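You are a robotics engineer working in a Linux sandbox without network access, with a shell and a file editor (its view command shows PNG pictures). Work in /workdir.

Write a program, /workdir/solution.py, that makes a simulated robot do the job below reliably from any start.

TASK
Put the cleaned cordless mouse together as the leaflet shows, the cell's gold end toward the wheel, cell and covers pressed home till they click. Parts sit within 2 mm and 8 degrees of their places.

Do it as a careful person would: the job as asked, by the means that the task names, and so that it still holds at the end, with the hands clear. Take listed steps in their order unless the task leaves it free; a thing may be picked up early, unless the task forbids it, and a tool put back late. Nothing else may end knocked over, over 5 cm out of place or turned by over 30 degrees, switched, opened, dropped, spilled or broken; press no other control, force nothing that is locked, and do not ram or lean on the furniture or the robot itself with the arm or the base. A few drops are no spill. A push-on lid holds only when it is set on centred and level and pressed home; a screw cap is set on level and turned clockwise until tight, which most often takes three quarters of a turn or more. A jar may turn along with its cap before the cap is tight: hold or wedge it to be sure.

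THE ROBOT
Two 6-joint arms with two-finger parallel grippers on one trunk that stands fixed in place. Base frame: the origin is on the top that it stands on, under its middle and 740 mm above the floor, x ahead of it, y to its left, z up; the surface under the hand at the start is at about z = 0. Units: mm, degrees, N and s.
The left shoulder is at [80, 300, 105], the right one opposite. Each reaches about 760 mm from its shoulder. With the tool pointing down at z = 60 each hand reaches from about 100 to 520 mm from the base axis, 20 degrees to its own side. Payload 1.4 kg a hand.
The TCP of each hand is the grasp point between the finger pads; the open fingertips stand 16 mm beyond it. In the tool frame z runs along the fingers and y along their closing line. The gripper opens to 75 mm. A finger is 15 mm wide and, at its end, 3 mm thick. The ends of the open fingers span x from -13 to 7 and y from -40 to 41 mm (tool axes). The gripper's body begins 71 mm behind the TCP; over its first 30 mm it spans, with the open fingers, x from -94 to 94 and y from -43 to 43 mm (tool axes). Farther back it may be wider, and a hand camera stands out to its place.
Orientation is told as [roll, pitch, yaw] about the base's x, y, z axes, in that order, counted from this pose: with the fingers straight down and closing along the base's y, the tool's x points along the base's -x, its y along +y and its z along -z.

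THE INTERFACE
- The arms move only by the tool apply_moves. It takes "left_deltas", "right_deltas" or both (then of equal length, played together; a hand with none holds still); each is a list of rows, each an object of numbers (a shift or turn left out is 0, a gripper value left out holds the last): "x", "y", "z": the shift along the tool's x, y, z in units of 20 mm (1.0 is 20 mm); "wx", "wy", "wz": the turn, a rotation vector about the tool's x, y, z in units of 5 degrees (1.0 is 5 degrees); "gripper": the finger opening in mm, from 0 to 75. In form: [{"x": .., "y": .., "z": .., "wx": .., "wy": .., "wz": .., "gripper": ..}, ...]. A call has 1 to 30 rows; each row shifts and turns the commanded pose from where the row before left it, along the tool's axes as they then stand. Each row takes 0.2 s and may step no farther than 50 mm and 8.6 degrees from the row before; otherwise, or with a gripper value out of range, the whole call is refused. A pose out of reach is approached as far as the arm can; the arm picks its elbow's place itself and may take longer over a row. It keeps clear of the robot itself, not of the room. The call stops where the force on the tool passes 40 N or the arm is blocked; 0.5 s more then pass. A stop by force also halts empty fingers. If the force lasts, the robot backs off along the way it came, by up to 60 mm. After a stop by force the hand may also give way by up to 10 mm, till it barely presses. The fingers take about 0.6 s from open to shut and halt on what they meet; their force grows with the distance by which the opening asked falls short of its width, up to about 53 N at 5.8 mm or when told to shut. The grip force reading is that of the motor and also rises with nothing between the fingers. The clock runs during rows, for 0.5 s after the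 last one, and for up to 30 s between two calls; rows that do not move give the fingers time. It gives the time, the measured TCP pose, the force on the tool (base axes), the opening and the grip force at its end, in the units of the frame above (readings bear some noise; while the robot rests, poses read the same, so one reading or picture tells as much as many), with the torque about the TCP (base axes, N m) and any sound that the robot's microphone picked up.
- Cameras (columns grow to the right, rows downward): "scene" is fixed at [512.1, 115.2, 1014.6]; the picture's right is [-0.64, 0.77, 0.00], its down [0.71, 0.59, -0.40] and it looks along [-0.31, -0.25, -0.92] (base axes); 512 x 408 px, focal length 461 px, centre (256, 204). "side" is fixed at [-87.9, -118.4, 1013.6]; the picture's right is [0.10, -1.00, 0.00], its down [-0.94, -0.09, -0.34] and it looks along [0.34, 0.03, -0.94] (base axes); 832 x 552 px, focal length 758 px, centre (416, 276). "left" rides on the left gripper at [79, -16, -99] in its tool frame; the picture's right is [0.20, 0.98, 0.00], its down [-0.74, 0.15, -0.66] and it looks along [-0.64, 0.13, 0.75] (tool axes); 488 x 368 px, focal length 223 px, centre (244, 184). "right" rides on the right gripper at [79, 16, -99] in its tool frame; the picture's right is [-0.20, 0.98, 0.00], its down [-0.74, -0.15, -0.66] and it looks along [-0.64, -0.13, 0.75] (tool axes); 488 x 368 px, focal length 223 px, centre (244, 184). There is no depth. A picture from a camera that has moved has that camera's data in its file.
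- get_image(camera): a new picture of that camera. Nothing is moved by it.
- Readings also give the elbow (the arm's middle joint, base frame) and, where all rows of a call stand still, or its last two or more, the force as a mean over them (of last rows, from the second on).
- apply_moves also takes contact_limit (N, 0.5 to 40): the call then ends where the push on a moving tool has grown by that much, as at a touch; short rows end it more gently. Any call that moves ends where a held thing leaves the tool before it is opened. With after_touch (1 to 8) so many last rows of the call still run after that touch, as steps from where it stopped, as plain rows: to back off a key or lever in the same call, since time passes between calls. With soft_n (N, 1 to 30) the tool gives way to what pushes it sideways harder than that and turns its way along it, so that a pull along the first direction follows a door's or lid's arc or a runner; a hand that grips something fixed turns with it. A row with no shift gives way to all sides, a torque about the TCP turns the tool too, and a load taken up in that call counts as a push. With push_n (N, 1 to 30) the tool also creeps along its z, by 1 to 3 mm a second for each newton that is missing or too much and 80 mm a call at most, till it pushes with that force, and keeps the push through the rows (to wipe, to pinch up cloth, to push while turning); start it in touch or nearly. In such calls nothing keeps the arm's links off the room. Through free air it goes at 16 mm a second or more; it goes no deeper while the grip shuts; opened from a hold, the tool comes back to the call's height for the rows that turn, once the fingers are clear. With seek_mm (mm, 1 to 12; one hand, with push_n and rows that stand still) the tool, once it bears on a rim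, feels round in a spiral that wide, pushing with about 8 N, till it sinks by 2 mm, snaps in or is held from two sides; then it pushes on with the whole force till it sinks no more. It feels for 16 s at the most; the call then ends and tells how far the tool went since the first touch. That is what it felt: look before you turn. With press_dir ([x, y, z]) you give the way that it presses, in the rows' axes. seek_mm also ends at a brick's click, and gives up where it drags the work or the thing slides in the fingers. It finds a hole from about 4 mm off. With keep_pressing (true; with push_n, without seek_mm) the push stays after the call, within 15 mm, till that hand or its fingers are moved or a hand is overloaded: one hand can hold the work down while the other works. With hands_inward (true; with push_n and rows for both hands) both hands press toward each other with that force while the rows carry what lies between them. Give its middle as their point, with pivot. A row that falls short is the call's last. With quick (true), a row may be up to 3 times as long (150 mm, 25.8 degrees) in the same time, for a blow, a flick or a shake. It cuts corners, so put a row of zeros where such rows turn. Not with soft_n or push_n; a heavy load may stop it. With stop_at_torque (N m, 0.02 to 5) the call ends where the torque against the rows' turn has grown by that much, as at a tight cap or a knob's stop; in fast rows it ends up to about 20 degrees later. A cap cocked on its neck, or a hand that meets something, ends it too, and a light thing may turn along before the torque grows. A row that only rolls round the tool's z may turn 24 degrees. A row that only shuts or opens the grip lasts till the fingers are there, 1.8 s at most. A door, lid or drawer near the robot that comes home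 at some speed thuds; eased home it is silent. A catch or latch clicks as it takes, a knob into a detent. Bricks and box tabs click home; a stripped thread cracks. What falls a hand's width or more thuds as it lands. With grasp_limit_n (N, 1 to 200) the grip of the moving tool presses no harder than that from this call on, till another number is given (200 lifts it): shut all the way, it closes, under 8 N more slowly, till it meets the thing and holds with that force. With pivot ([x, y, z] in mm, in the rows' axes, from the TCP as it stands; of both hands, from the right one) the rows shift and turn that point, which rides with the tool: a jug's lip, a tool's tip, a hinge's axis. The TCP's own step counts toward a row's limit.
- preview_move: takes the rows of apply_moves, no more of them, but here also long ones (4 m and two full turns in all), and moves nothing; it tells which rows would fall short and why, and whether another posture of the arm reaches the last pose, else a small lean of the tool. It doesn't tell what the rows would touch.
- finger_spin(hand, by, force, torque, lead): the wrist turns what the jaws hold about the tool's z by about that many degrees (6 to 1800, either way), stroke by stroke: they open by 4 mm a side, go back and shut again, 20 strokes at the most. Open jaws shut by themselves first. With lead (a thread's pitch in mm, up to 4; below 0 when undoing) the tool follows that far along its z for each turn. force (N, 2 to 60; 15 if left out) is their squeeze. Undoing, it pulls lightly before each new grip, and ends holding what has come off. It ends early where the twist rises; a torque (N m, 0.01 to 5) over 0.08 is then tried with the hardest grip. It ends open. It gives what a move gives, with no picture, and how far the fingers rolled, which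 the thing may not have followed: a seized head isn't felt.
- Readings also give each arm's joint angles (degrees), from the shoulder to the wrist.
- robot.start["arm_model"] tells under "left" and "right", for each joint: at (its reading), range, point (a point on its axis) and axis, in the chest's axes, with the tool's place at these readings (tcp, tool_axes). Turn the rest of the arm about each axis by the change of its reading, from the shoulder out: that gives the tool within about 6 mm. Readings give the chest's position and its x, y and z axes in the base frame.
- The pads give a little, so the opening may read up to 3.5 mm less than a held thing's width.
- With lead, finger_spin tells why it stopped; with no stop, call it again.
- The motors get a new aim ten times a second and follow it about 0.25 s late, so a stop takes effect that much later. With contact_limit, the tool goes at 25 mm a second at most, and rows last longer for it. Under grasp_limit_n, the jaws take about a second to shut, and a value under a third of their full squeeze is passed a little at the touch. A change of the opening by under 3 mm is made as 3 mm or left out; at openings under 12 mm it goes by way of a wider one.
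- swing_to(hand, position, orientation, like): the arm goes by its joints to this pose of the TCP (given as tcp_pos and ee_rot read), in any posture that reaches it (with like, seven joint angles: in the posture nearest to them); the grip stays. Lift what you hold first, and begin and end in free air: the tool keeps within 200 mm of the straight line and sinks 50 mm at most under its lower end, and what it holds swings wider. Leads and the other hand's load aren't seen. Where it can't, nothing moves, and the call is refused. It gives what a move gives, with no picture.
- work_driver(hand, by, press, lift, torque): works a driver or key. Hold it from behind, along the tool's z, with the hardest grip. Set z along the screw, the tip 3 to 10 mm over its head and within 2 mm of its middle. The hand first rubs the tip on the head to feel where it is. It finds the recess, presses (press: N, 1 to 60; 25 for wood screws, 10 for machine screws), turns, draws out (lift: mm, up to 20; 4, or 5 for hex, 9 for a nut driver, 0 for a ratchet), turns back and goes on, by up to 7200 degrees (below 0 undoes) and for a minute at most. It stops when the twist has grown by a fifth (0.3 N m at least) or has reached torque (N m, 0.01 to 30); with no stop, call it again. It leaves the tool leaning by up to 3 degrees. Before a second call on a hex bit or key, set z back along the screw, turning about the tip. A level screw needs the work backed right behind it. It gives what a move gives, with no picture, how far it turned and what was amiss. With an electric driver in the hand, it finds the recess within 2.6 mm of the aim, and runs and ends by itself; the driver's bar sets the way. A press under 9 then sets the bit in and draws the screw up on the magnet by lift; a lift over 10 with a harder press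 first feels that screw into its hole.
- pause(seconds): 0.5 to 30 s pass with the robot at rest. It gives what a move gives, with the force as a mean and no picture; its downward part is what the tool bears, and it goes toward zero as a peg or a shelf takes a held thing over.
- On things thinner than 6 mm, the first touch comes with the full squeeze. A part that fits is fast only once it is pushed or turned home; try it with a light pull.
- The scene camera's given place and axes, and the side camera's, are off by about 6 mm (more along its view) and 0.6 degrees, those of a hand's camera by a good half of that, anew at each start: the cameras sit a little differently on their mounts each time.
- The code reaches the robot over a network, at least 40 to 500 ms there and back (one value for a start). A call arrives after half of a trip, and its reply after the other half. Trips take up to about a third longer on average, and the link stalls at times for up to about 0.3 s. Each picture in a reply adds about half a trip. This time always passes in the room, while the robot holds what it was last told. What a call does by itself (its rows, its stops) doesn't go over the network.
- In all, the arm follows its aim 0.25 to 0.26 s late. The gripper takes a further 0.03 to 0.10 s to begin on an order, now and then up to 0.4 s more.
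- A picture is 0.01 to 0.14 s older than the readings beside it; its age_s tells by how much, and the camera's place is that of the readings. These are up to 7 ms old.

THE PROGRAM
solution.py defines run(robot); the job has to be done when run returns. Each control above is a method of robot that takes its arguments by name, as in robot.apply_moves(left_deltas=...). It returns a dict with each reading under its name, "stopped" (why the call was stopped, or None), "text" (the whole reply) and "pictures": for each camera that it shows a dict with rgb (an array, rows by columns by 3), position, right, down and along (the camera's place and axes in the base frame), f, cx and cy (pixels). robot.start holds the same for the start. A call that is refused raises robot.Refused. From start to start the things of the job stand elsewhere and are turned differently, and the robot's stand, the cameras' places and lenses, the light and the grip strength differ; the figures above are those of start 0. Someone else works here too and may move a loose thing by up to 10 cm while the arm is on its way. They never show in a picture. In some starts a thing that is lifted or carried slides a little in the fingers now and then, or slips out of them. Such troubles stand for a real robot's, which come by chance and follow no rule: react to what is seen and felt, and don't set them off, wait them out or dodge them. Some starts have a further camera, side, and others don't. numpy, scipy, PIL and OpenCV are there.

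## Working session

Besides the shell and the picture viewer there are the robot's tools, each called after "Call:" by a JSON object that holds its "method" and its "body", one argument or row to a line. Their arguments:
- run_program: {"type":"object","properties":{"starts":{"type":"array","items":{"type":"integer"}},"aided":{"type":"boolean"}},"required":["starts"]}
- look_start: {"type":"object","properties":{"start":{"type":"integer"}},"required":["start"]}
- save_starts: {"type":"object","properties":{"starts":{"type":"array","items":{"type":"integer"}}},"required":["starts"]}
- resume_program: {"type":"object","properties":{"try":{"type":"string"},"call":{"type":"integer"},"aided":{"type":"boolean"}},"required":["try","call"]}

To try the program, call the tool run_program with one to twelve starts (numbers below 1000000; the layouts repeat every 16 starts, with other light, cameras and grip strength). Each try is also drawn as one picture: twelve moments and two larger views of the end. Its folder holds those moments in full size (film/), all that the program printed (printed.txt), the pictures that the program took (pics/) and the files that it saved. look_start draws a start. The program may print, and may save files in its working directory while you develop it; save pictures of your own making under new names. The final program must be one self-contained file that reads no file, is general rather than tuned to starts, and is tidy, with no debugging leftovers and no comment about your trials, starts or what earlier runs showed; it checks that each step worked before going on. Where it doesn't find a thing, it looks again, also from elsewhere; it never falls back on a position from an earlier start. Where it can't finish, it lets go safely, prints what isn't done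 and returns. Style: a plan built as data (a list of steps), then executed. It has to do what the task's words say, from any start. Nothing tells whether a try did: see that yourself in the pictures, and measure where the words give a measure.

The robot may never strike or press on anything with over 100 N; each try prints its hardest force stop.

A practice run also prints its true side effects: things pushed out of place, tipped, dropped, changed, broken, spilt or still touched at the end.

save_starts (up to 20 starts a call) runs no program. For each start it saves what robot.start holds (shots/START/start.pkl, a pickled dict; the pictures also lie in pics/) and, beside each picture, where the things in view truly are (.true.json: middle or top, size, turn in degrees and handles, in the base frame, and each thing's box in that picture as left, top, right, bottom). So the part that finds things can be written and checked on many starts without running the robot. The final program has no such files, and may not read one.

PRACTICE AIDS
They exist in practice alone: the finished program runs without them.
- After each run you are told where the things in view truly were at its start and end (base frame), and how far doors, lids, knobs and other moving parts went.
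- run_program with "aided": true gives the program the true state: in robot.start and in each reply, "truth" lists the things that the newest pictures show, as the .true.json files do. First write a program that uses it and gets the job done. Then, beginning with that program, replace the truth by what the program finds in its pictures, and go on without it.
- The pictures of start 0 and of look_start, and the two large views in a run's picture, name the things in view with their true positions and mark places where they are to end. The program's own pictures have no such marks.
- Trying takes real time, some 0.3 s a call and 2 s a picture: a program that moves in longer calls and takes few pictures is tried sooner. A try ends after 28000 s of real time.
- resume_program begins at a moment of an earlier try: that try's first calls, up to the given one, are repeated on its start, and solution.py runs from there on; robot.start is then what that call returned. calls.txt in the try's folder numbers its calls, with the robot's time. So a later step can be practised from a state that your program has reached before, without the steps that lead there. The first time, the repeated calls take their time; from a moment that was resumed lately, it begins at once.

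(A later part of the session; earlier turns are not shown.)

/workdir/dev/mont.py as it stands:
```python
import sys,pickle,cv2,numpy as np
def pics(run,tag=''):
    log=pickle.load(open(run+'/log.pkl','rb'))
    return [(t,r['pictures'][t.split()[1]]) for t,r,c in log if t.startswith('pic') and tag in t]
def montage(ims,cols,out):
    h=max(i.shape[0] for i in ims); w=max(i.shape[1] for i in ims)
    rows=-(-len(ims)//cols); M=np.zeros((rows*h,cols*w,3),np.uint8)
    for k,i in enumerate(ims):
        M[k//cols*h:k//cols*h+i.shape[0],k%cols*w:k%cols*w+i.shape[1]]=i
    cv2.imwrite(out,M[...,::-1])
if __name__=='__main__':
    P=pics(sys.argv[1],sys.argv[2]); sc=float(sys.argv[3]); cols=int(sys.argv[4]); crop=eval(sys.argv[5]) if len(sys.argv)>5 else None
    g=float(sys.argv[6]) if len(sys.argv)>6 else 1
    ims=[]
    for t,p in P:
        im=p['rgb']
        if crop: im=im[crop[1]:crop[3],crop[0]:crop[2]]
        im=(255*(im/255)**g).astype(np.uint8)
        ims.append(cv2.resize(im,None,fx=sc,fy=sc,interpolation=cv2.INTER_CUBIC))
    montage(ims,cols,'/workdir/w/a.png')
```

View /workdir/w/b.png

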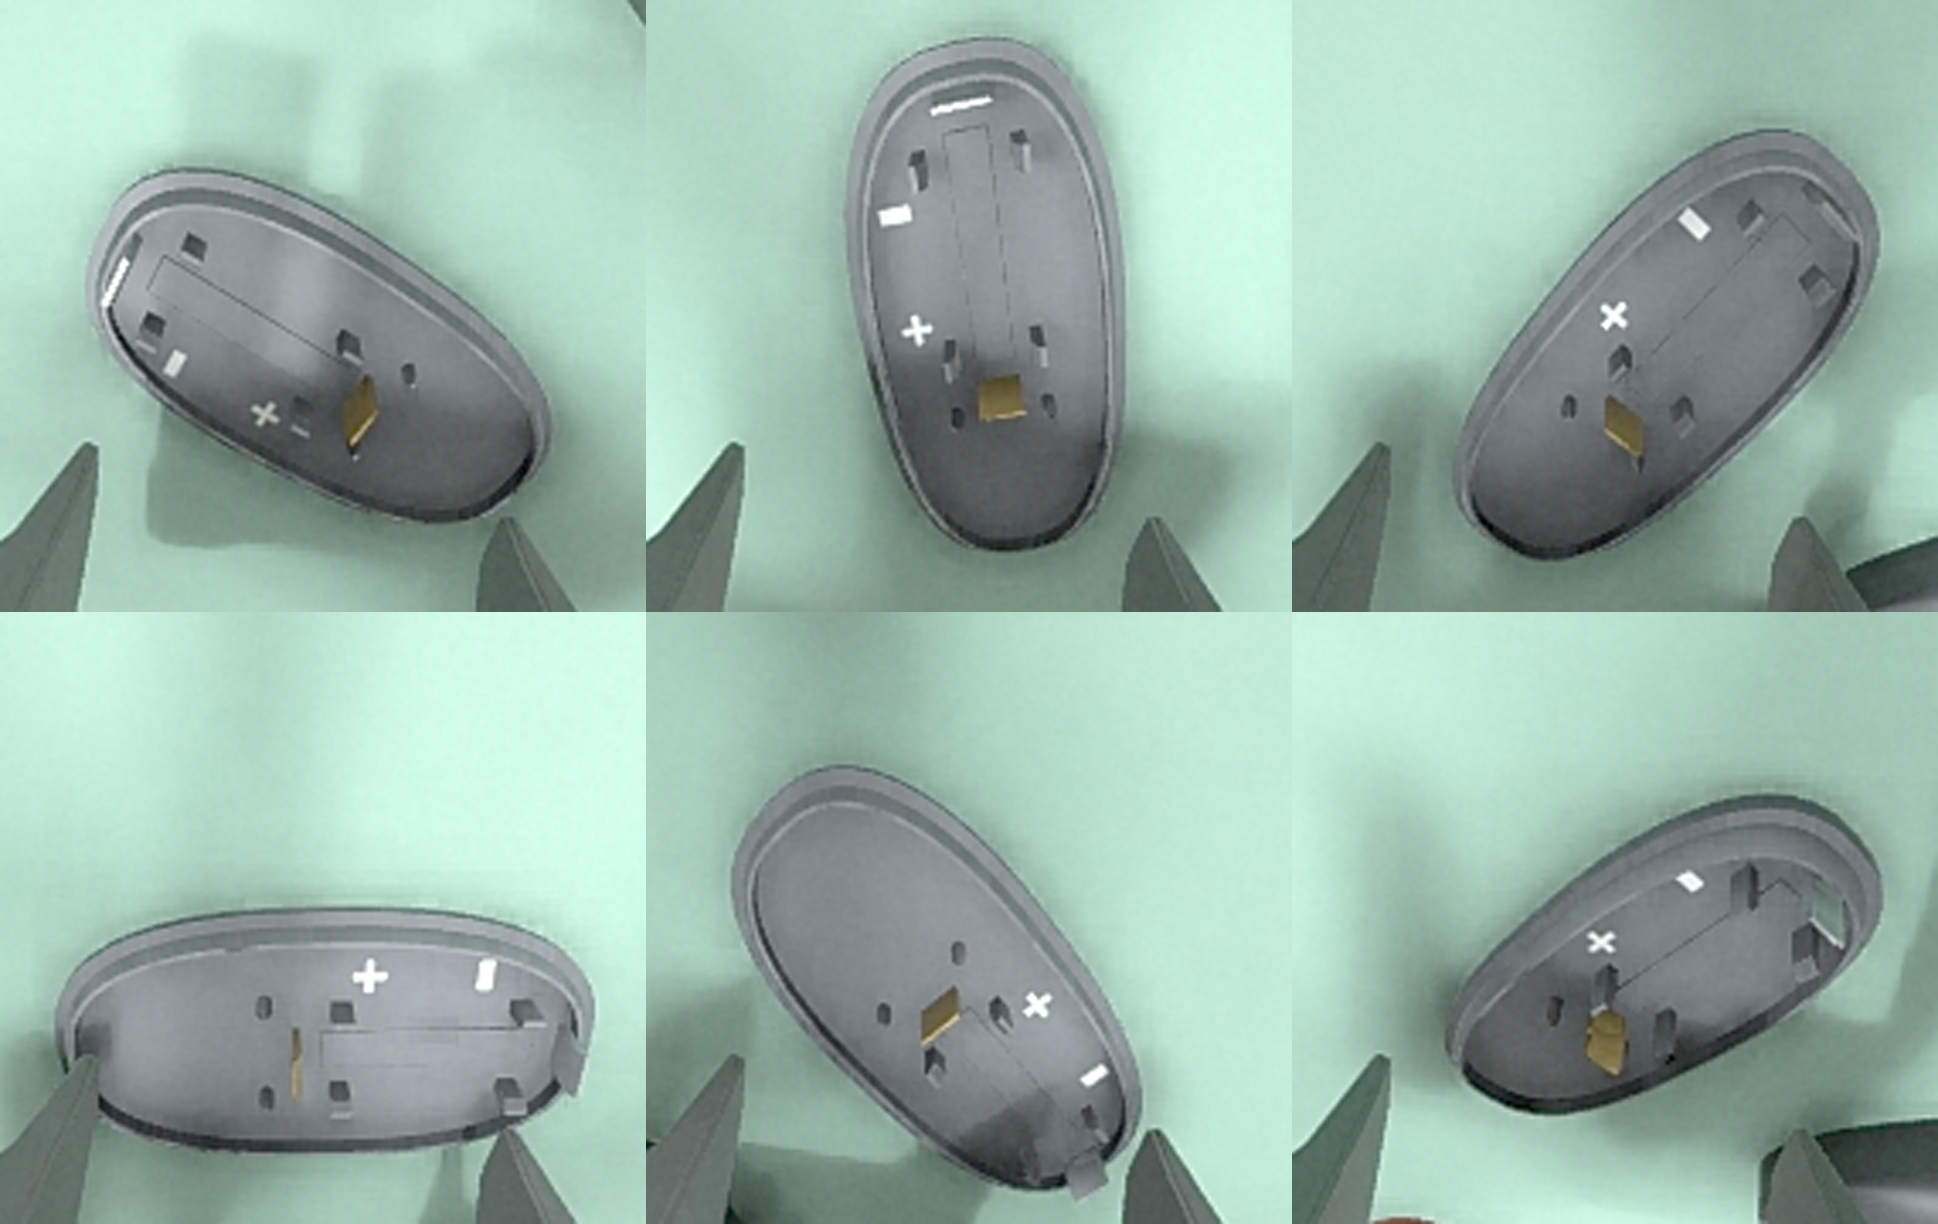

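View /workdir/w/c.png

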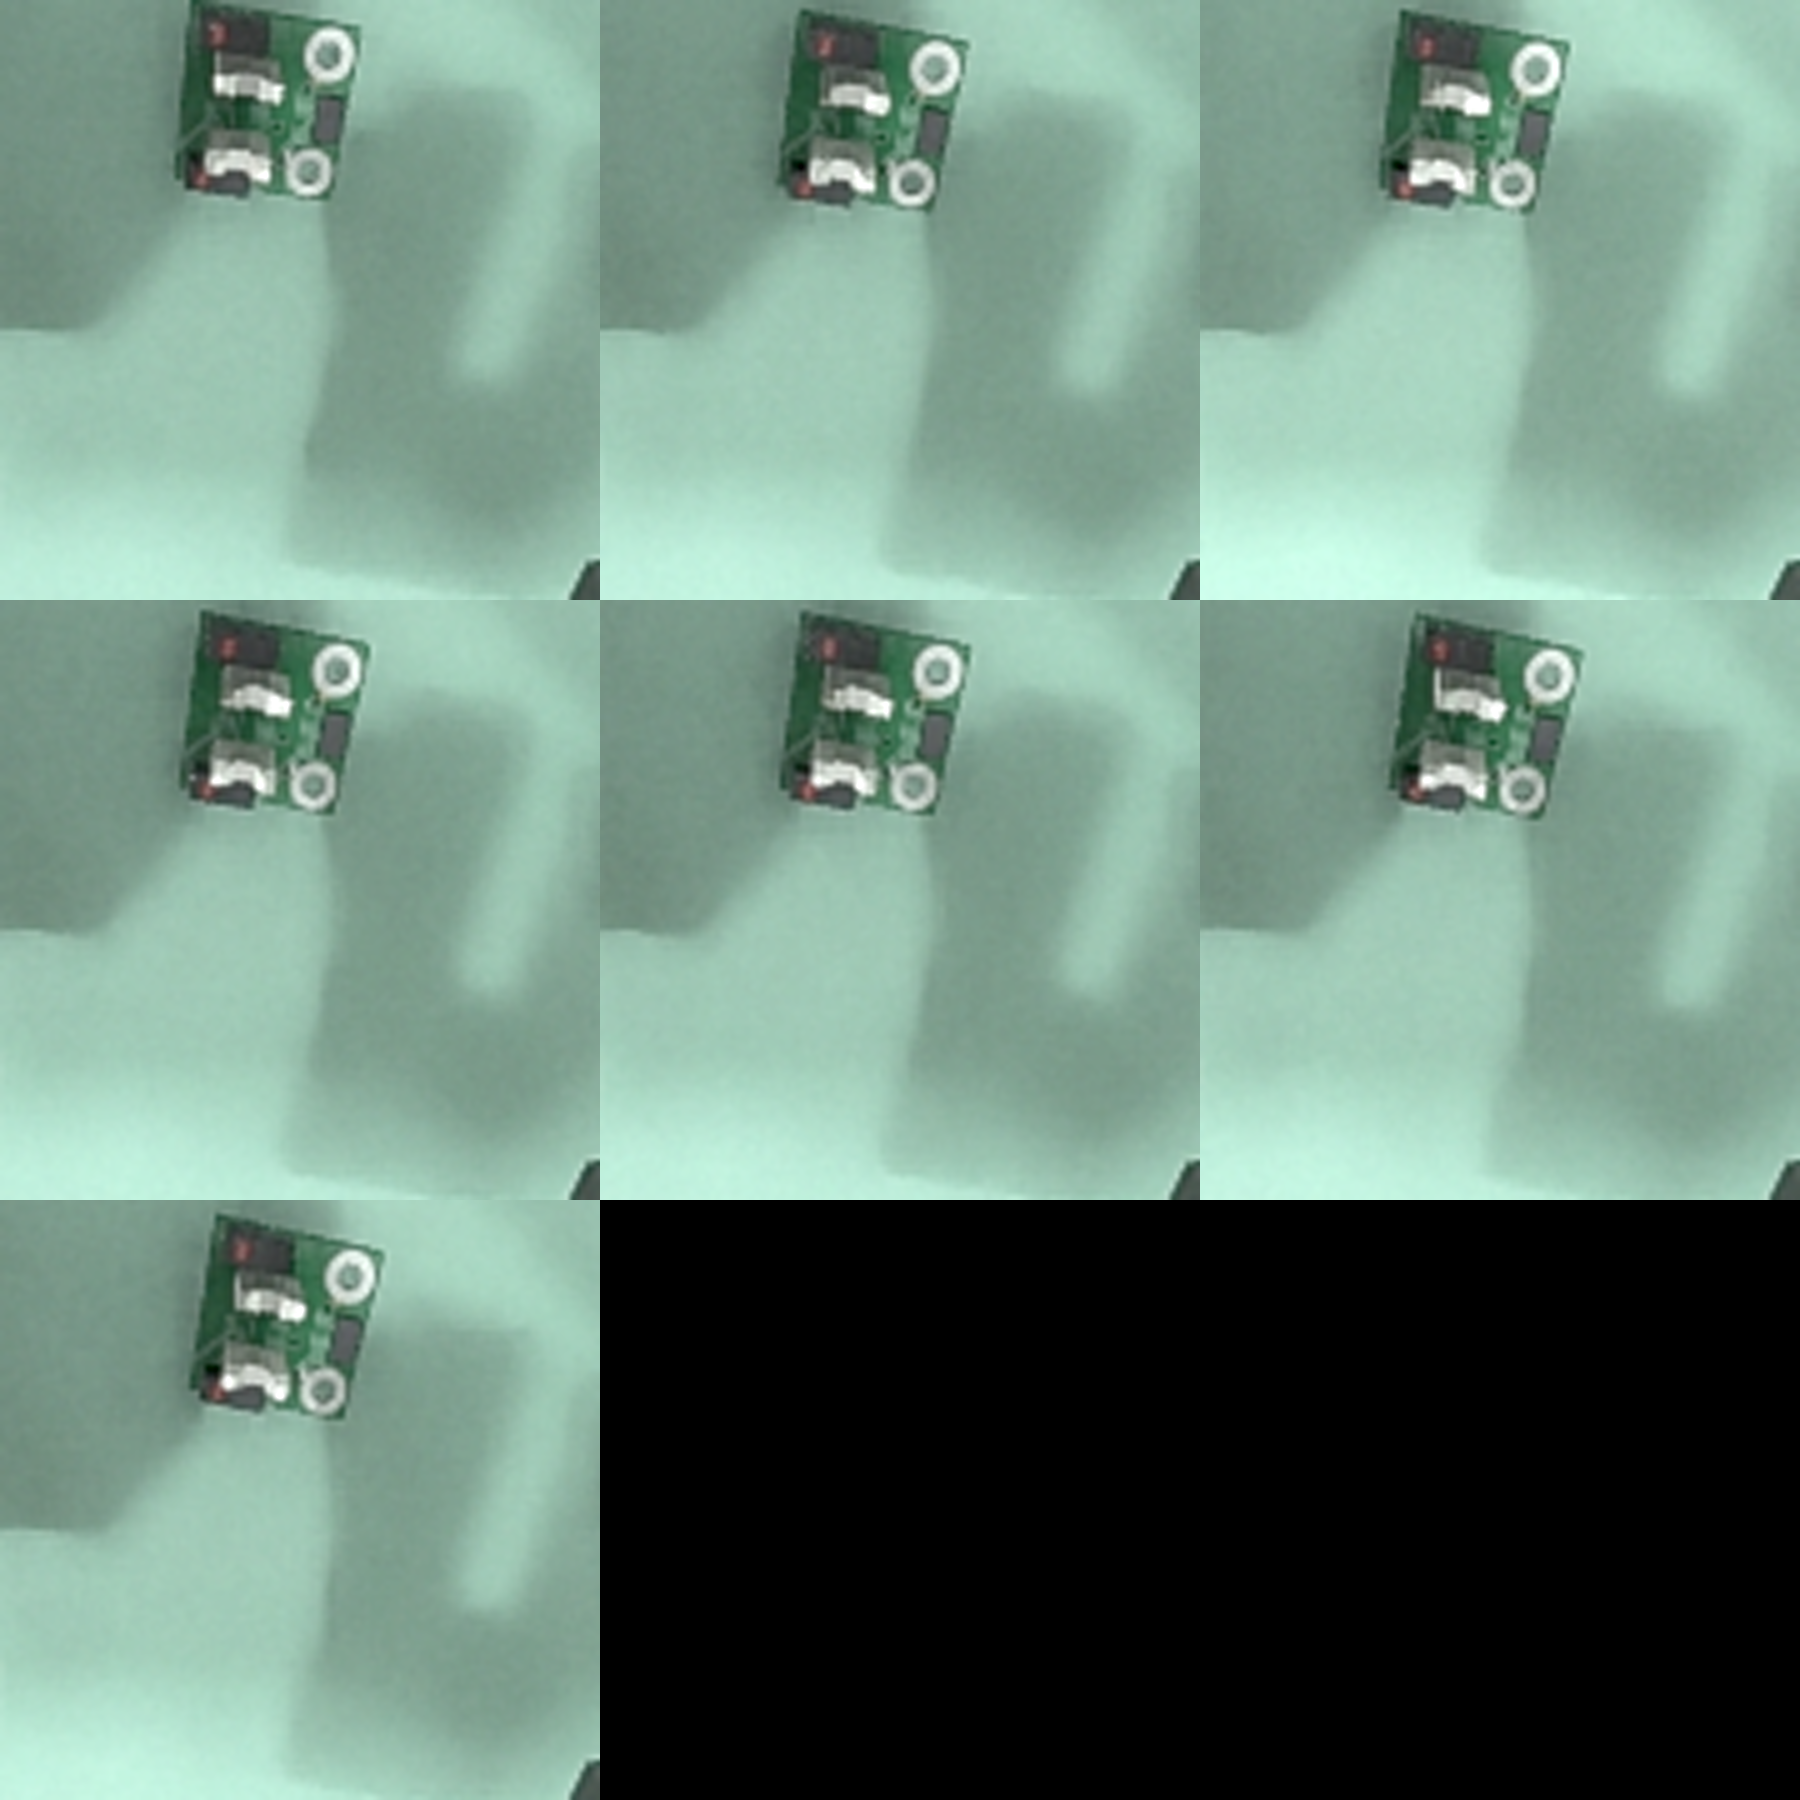

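View /workdir/w/a.png

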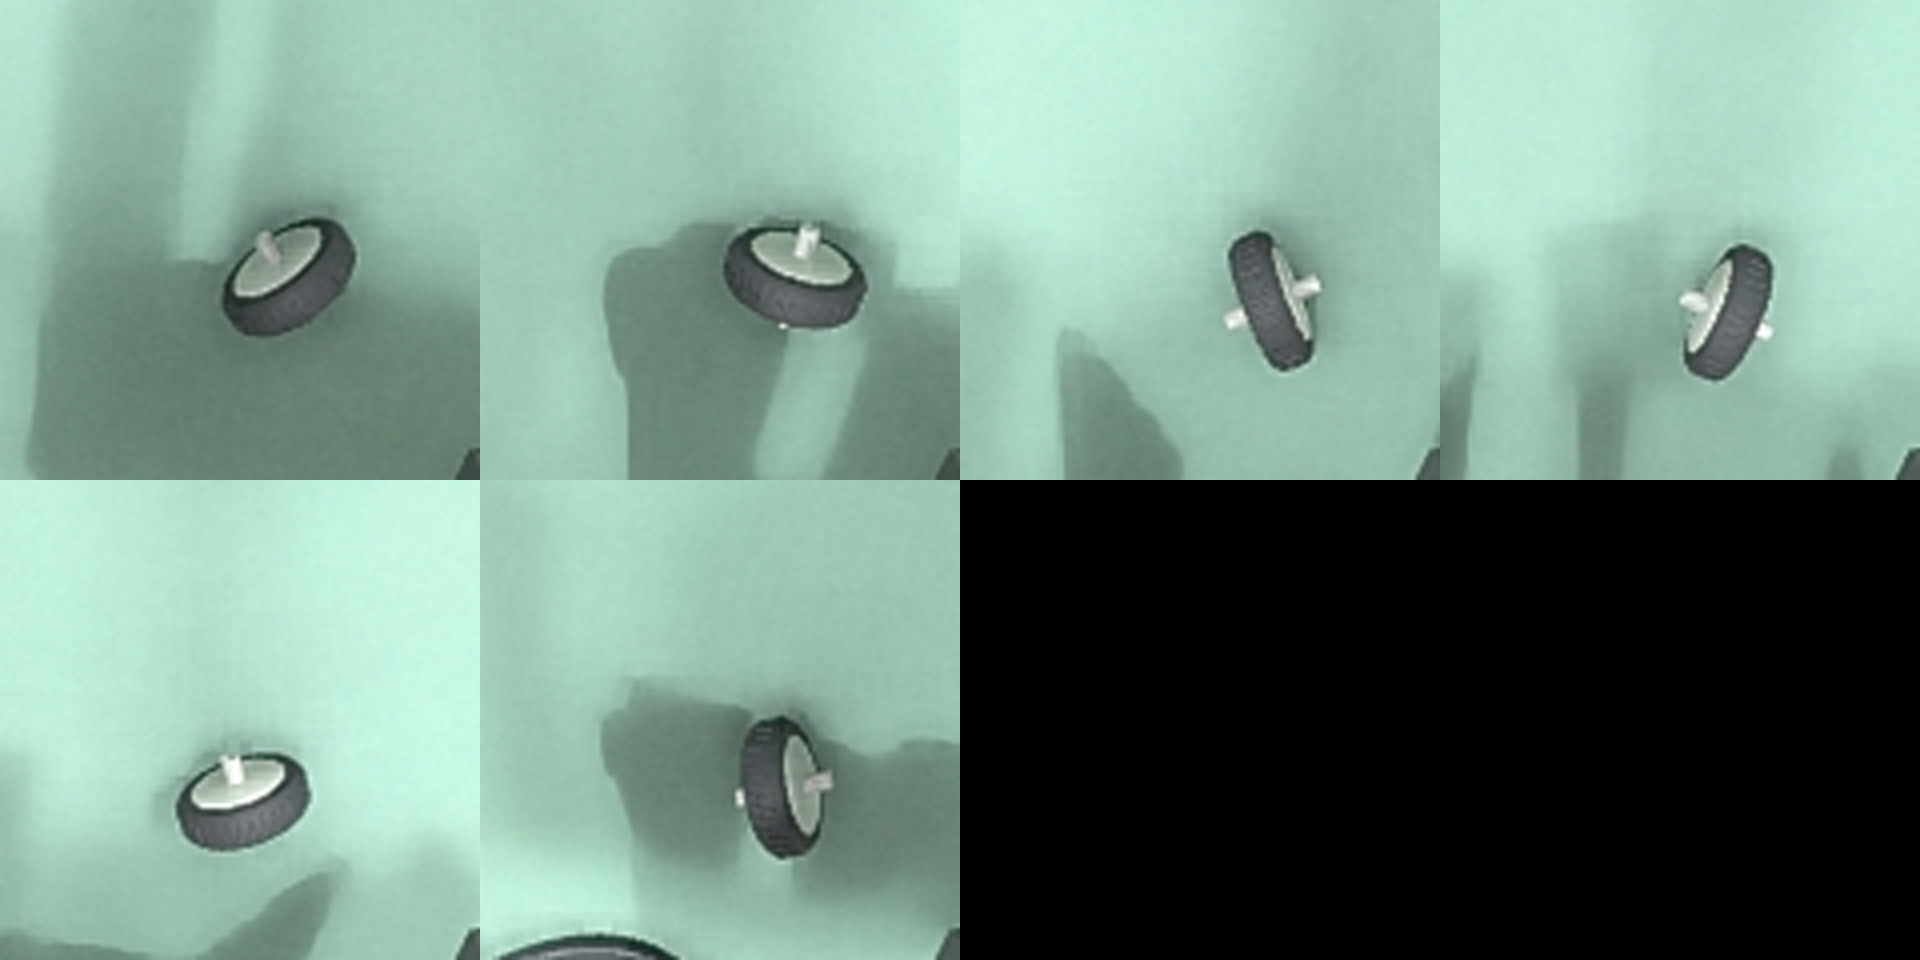

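```bash
cd /workdir/dev; grep -v "^right_\|^chest\|_torque\|_grip\|_elbow\|left_force" ../runs/005_start4/printed.txt | cut -c1-400 | sed -n 1,75p;  python3 mont.py ../runs/005_start4 "cover" 3 4 "(160,20,330,190)" 0.6; cp ../w/a.png ../w/b.png; python3 mont.py ../runs/005_start4 "cell" 4 3 "(190,50,310,170)" 0.8
```

```text
leaflet (array([ -0.9,   1.7, -17.3]), array([ 1.3,  3.5, -0.8])) [24.3 14.  73.3 56.8 95.3  6.7] [-0.4, 0.3, -1.4]
leaflet (array([-0.1,  3.7,  5.1]), array([ 0.6,  0.3, -0.2])) [25.  13.6 91.4 45.9 95.3  8.2] [2.2, 0.1, 1.4]
leaflet (array([-0.3,  1. ,  5.9]), array([-1. , -0.7, -0.9])) [ 41.9  27.1  51.3  63.6 106.1  20.7] [-3.1, 2.6, -3.0]
leaflet (array([0.2, 4.8, 6.5]), array([ 0.5, -0.5, -0.3])) [ 42.1  26.8  73.1  52.7 103.7  23.2] [1.1, -0.7, 1.4]
skip leaflet
leaflet (array([ 2. , -0.6,  9.7]), array([-1.3, -0.5, -0.6])) [ 52.6  54.2  25.6  74.2 107.2  33.4] [-2.2, 3.9, -1.5]
STOP time: 23.0
left_tcp_pos: [171.0, 276.9, 120.0]
left_ee_rot: [1.2, -0.1, -97.8]
left_joint angles: [33.0, -34.6, 0.0, 129.6, 83.7, 90.4, -64.8]
left hand out of reach, approached as far as the arm can: row 16 (row 16: the arm would meet the robot's body; short by 11.0 mm and 4.0 degrees)
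left joints allow a turn about the tool's z of: [0.0, -150.0]
mouse board (array([0., 0., 0.]), array([0., 0., 0.])) [ 33.  -34.6 129.6  83.7  90.4 -64.8] [0.0, -2.1, 0.4]
STOP time: 24.9
left_tcp_pos: [171.0, 278.4, 119.9]
left_ee_rot: [1.2, -0.2, -96.4]
left_joint angles: [32.1, -34.5, 0.0, 129.7, 83.7, 90.4, -64.3]
left hand out of reach, approached as far as the arm can: row 2 (row 2: the arm would meet the robot's body; short by 2.0 mm and 6.0 degrees)
left joints allow a turn about the tool's z of: [0.0, 0.0]
mouse board (array([0., 0., 0.]), array([0., 0., 0.])) [ 32.1 -34.5 129.7  83.7  90.4 -64.3] [-1.4, -0.9, 0.9]
STOP time: 26.5
left_tcp_pos: [170.9, 278.5, 119.8]
left_ee_rot: [1.2, -0.2, -96.4]
left_joint angles: [32.1, -34.5, 0.0, 129.7, 83.7, 90.4, -64.3]
left hand out of reach, approached as far as the arm can: row 1 (row 1: the arm would meet the robot's body; short by 3.0 mm and 7.0 degrees)
left joints allow a turn about the tool's z of: [0.0, 0.0]
mouse board (array([0., 0., 0.]), array([0., 0., 0.])) [ 32.1 -34.5 129.7  83.7  90.4 -64.3] [0.0, -0.7, 0.4]
STOP time: 28.1
left_tcp_pos: [170.8, 278.6, 119.7]
left_ee_rot: [1.1, -0.1, -96.3]
left_joint angles: [32.1, -34.5, 0.0, 129.7, 83.7, 90.4, -64.3]
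left hand out of reach, approached as far as the arm can: row 1 (row 1: the arm would meet the robot's body; short by 4.0 mm and 7.0 degrees)
left joints allow a turn about the tool's z of: [0.0, 0.0]
mouse board (array([0., 0., 0.]), array([0., 0., 0.])) [ 32.1 -34.5 129.7  83.7  90.4 -64.3] [-0.8, -0.5, 1.2]
STOP time: 29.8
left_tcp_pos: [170.7, 278.7, 119.6]
left_ee_rot: [1.1, -0.1, -96.3]
left_joint angles: [32.0, -34.5, 0.0, 129.8, 83.7, 90.3, -64.3]
left hand out of reach, approached as far as the arm can: row 1 (row 1: the arm would meet the robot's body; short by 5.0 mm and 7.0 degrees)
left joints allow a turn about the tool's z of: [0.0, 0.0]
mouse board (array([0., 0., 0.]), array([0., 0., 0.])) [ 32.  -34.5 129.8  83.7  90.3 -64.3] [-0.9, -0.6, 1.6]
STOP time: 31.6
left_tcp_pos: [170.1, 278.9, 119.1]
left_ee_rot: [0.9, -0.1, -95.5]
left_joint angles: [32.0, -34.3, 0.0, 129.8, 83.7, 90.3, -63.4]
left hand out of reach, approached as far as the arm can: row 1 (row 1: the arm would meet the robot's body; short by 2.0 mm and 6.0 degrees)
left joints allow a turn about the tool's z of: [0.0, 0.0]
mouse board (array([0., 0., 0.]), array([0., 0., 0.])) [ 32.  -34.3 129.8  83.7  90.3 -63.4] [-0.2, -0.3, 0.6]
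STOP time: 33.1
left_tcp_pos: [169.8, 279.0, 119.0]
left_ee_rot: [0.9, 0.0, -95.0]
left_joint angles: [32.1, -34.3, 0.0, 129.8, 83.7, 90.4, -63.0]
left hand out of reach, approached as far as the arm can: row 1 (row 1: the arm would meet the robot's body; short by 5.0 mm and 7.0 degrees)
left joints allow a turn about the tool's z of: [0.0, 0.0]
mouse board (array([0., 0., 0.]), array([0., 0., 0.])) [ 32.1 -34.3 129.8  83.7  90.4 -63. ] [-0.5, 0.2, 0.4]
mouse wheel (array([1.5, 1.9, 3.1]), array([0. , 0.8, 2.1])) [ 71.   -3.3 123.3  60.3  89.3 -85.7] [0.9, -0.5, 1.0]
mouse wheel (array([-2.5,  0.8,  2. ]), array([ 0.2,  0.8, -0.4])) [ 68.2   6.3 113.9  60.3  89.3 -41.1] [-1.3, -1.3, 1.6]
mouse wheel (array([-2.5, -0.6,  2.3]), array([-0.2,  0.7, -0.3])) [ 59.8  10.4 109.1  60.7  89.3   0.6] [0.5, 0.0, 0.8]
mouse wheel (array([-1.9, -0.2,  3.4]), array([-0.3,  0.6, -0.2])) [ 50.9   7.3 112.5  60.4  89.4  41.8] [-1.5, -0.6, 1.5]
mouse wheel (array([-4.2,  0.8,  1.7]), array([ 0.1,  0.8, -0.3])) [ 46.1  -1.6 122.3  59.9  89.4  86.8] [0.0, -0.5, 2.0]
skip mouse wheel
mouse wheel (array([-2.8,  1.3,  0.7]), array([-0.3,  1.8,  2. ])) [ 59.4 -17.2 135.6  37.3  89.5   3. ] [1.7, -0.1, 1.1]
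penlight cell (array([-2.3,  3.3,  2.9]), array([0.1, 0.4, 1.3])) [ 53.1  19.6  96.9  63.8  89.7 -90.2] [1.0, -1.2, 1.1]
penlight cell (array([-1.8,  2.5,  3.2]), array([-0.3,  0.3, -0.3])) [ 51.   29.   83.3  67.7  89.5 -44.1] [0.3, -0.8, 1.1]
penlight cell (array([-1. ,  3.5,  2.3]), array([-0.2,  0.4, -0.1])) [45.  34.1 75.7 70.3 89.6  0.2] [-0.1, 0.0, 0.3]
penlight cell (array([-3.4,  2.2, -9.6]), array([0.8, 1.7, 0.1])) [39.1 32.8 80.7 68.3 89.6 44.5] [0.8, -2.1, 0.8]
penlight cell (array([-3.5,  2.2, -4.4]), array([ 0.4,  1.2, -0. ])) [36.  22.8 94.3 64.1 89.6 91.3] [1.5, -1.6, 1.5]
skip penlight cell
penlight cell (array([-0.1,  3.5,  1.8]), array([-0.5,  1.4,  2. ])) [ 44.7   6.8 113.6  35.3  89.6   2.5] [0.5, 0.4, 1.9]
mouse bottom shell (array([3.7, 2.2, 3.6]), array([-0.3,  0.6,  2.1])) [ 71.1  25.1  89.   65.9  89.3 -90.6] [0.5, -0.7, 1.0]
mouse bottom shell (array([ 0.1, -0.1,  4.9]), array([-0.6,  0.6,  0.1])) [ 69.7  35.2  73.2  71.4  89.2 -44. ] [-0.3, -0.2, 1.1]
mouse bottom shell (array([-1.1,  2.2,  1.8]), array([-0.1,  0.9, -0.2])) [64.2 40.8 64.7 74.7 89.2  0.2] [-0.3, -1.4, 0.3]
mouse bottom shell (array([ -2.7,   3.2, -11.8]), array([1.8, 2. , 0. ])) [58.3 39.3 70.9 72.4 89.2 44.5] [1.0, -3.6, 0.3]
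mouse bottom shell (array([-3.2,  0.8, -3.6]), array([ 0.6,  1.3, -0.1])) [55.6 28.  86.6 66.6 89.2 91.7] [1.9, -2.4, 0.8]
skip mouse bottom shell
```

View /workdir/w/b.png

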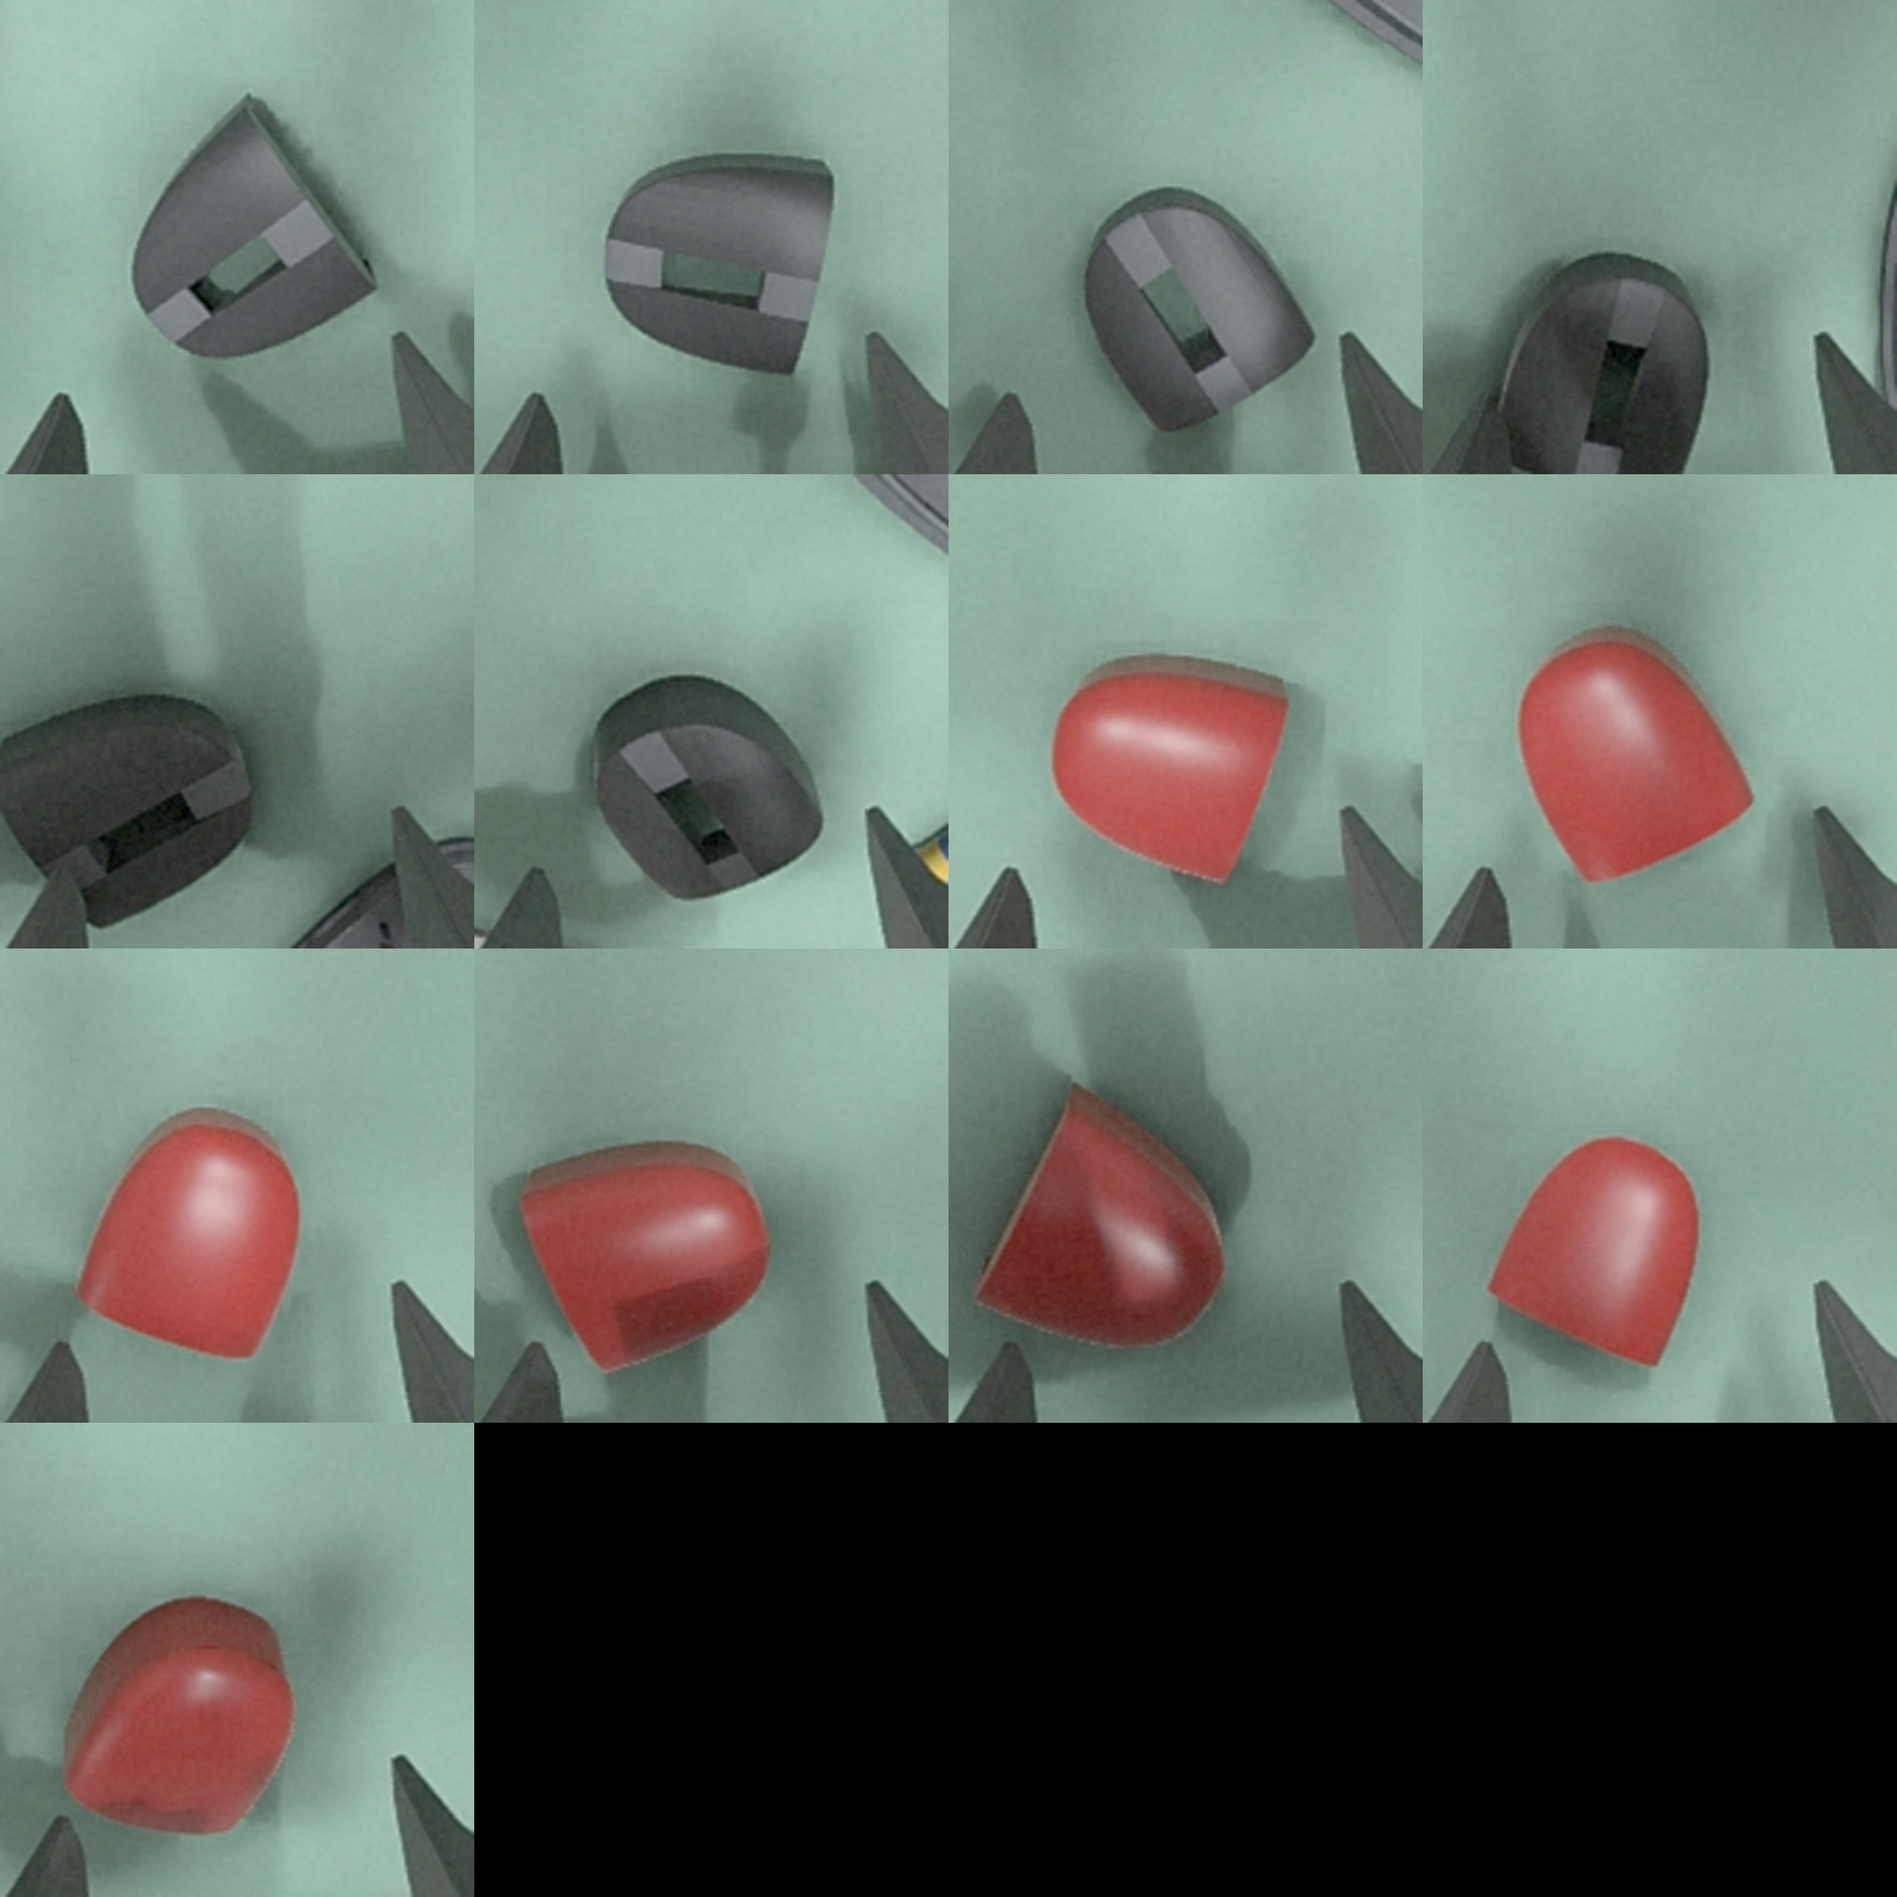

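View /workdir/w/a.png

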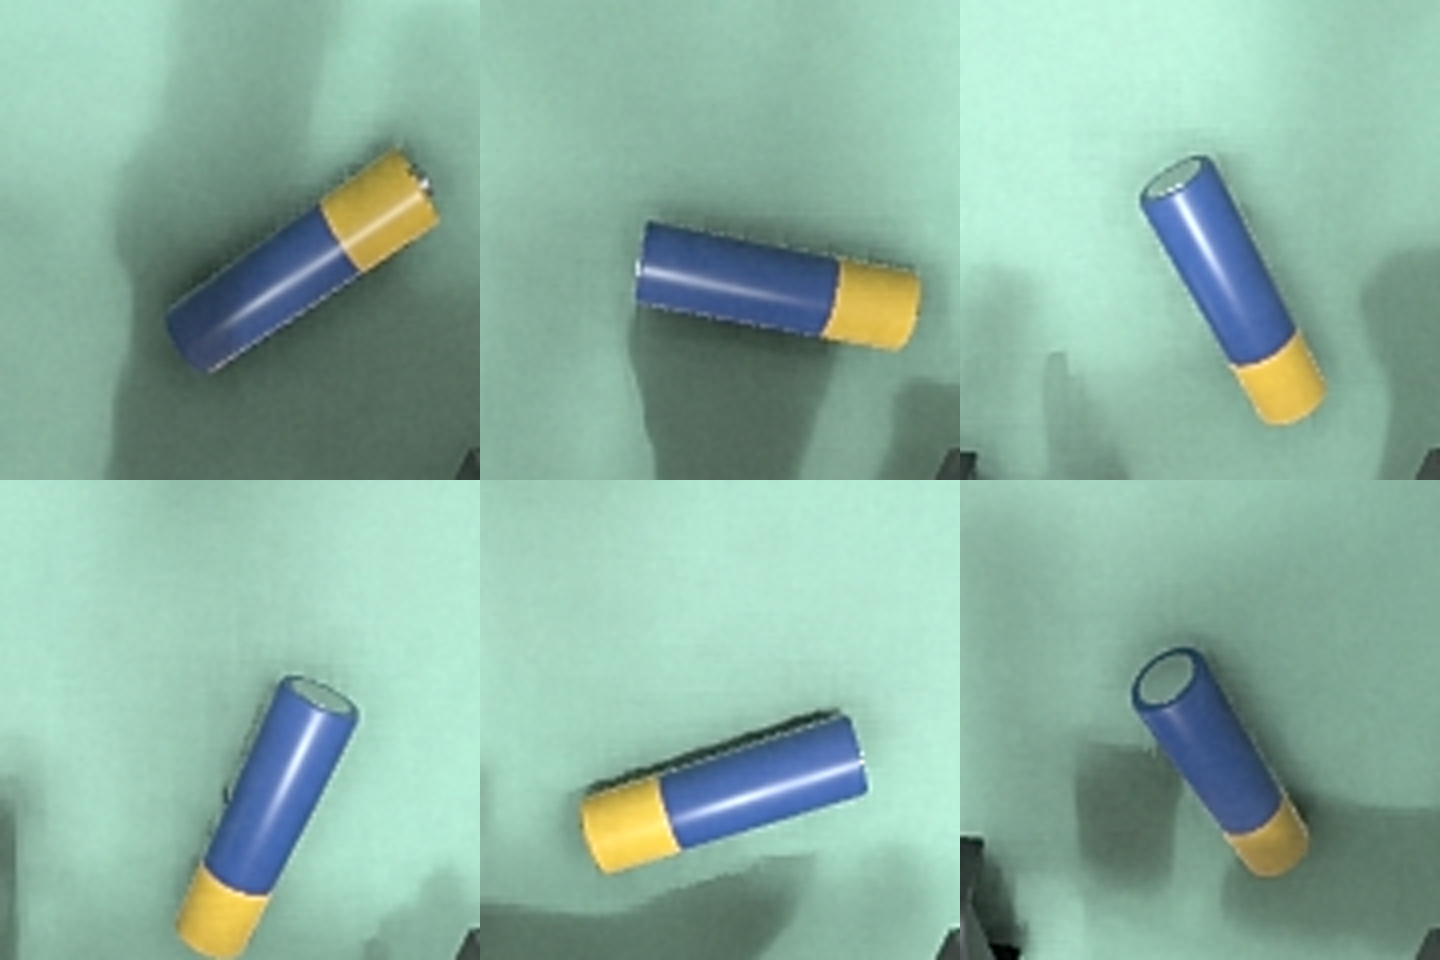

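```bash
cd /workdir; python3 -c "
import cv2,numpy as np,os
ims=[]
for s in range(16):
  if s==5: continue
  for h in ('left','right'):
    im=cv2.imread(f'shots/{s}/pics/000_{h}.png')
    im=cv2.resize(im,None,fx=.6,fy=.6,interpolation=cv2.INTER_AREA); cv2.putText(im,str(s),(5,20),0,0.7,(0,255,255),2);ims.append(im)
cv2.imwrite('w/a.png',np.vstack([np.hstack(ims[i*6:i*6+6]) for i in range(5)]))
"
```

```text
(no output)
```

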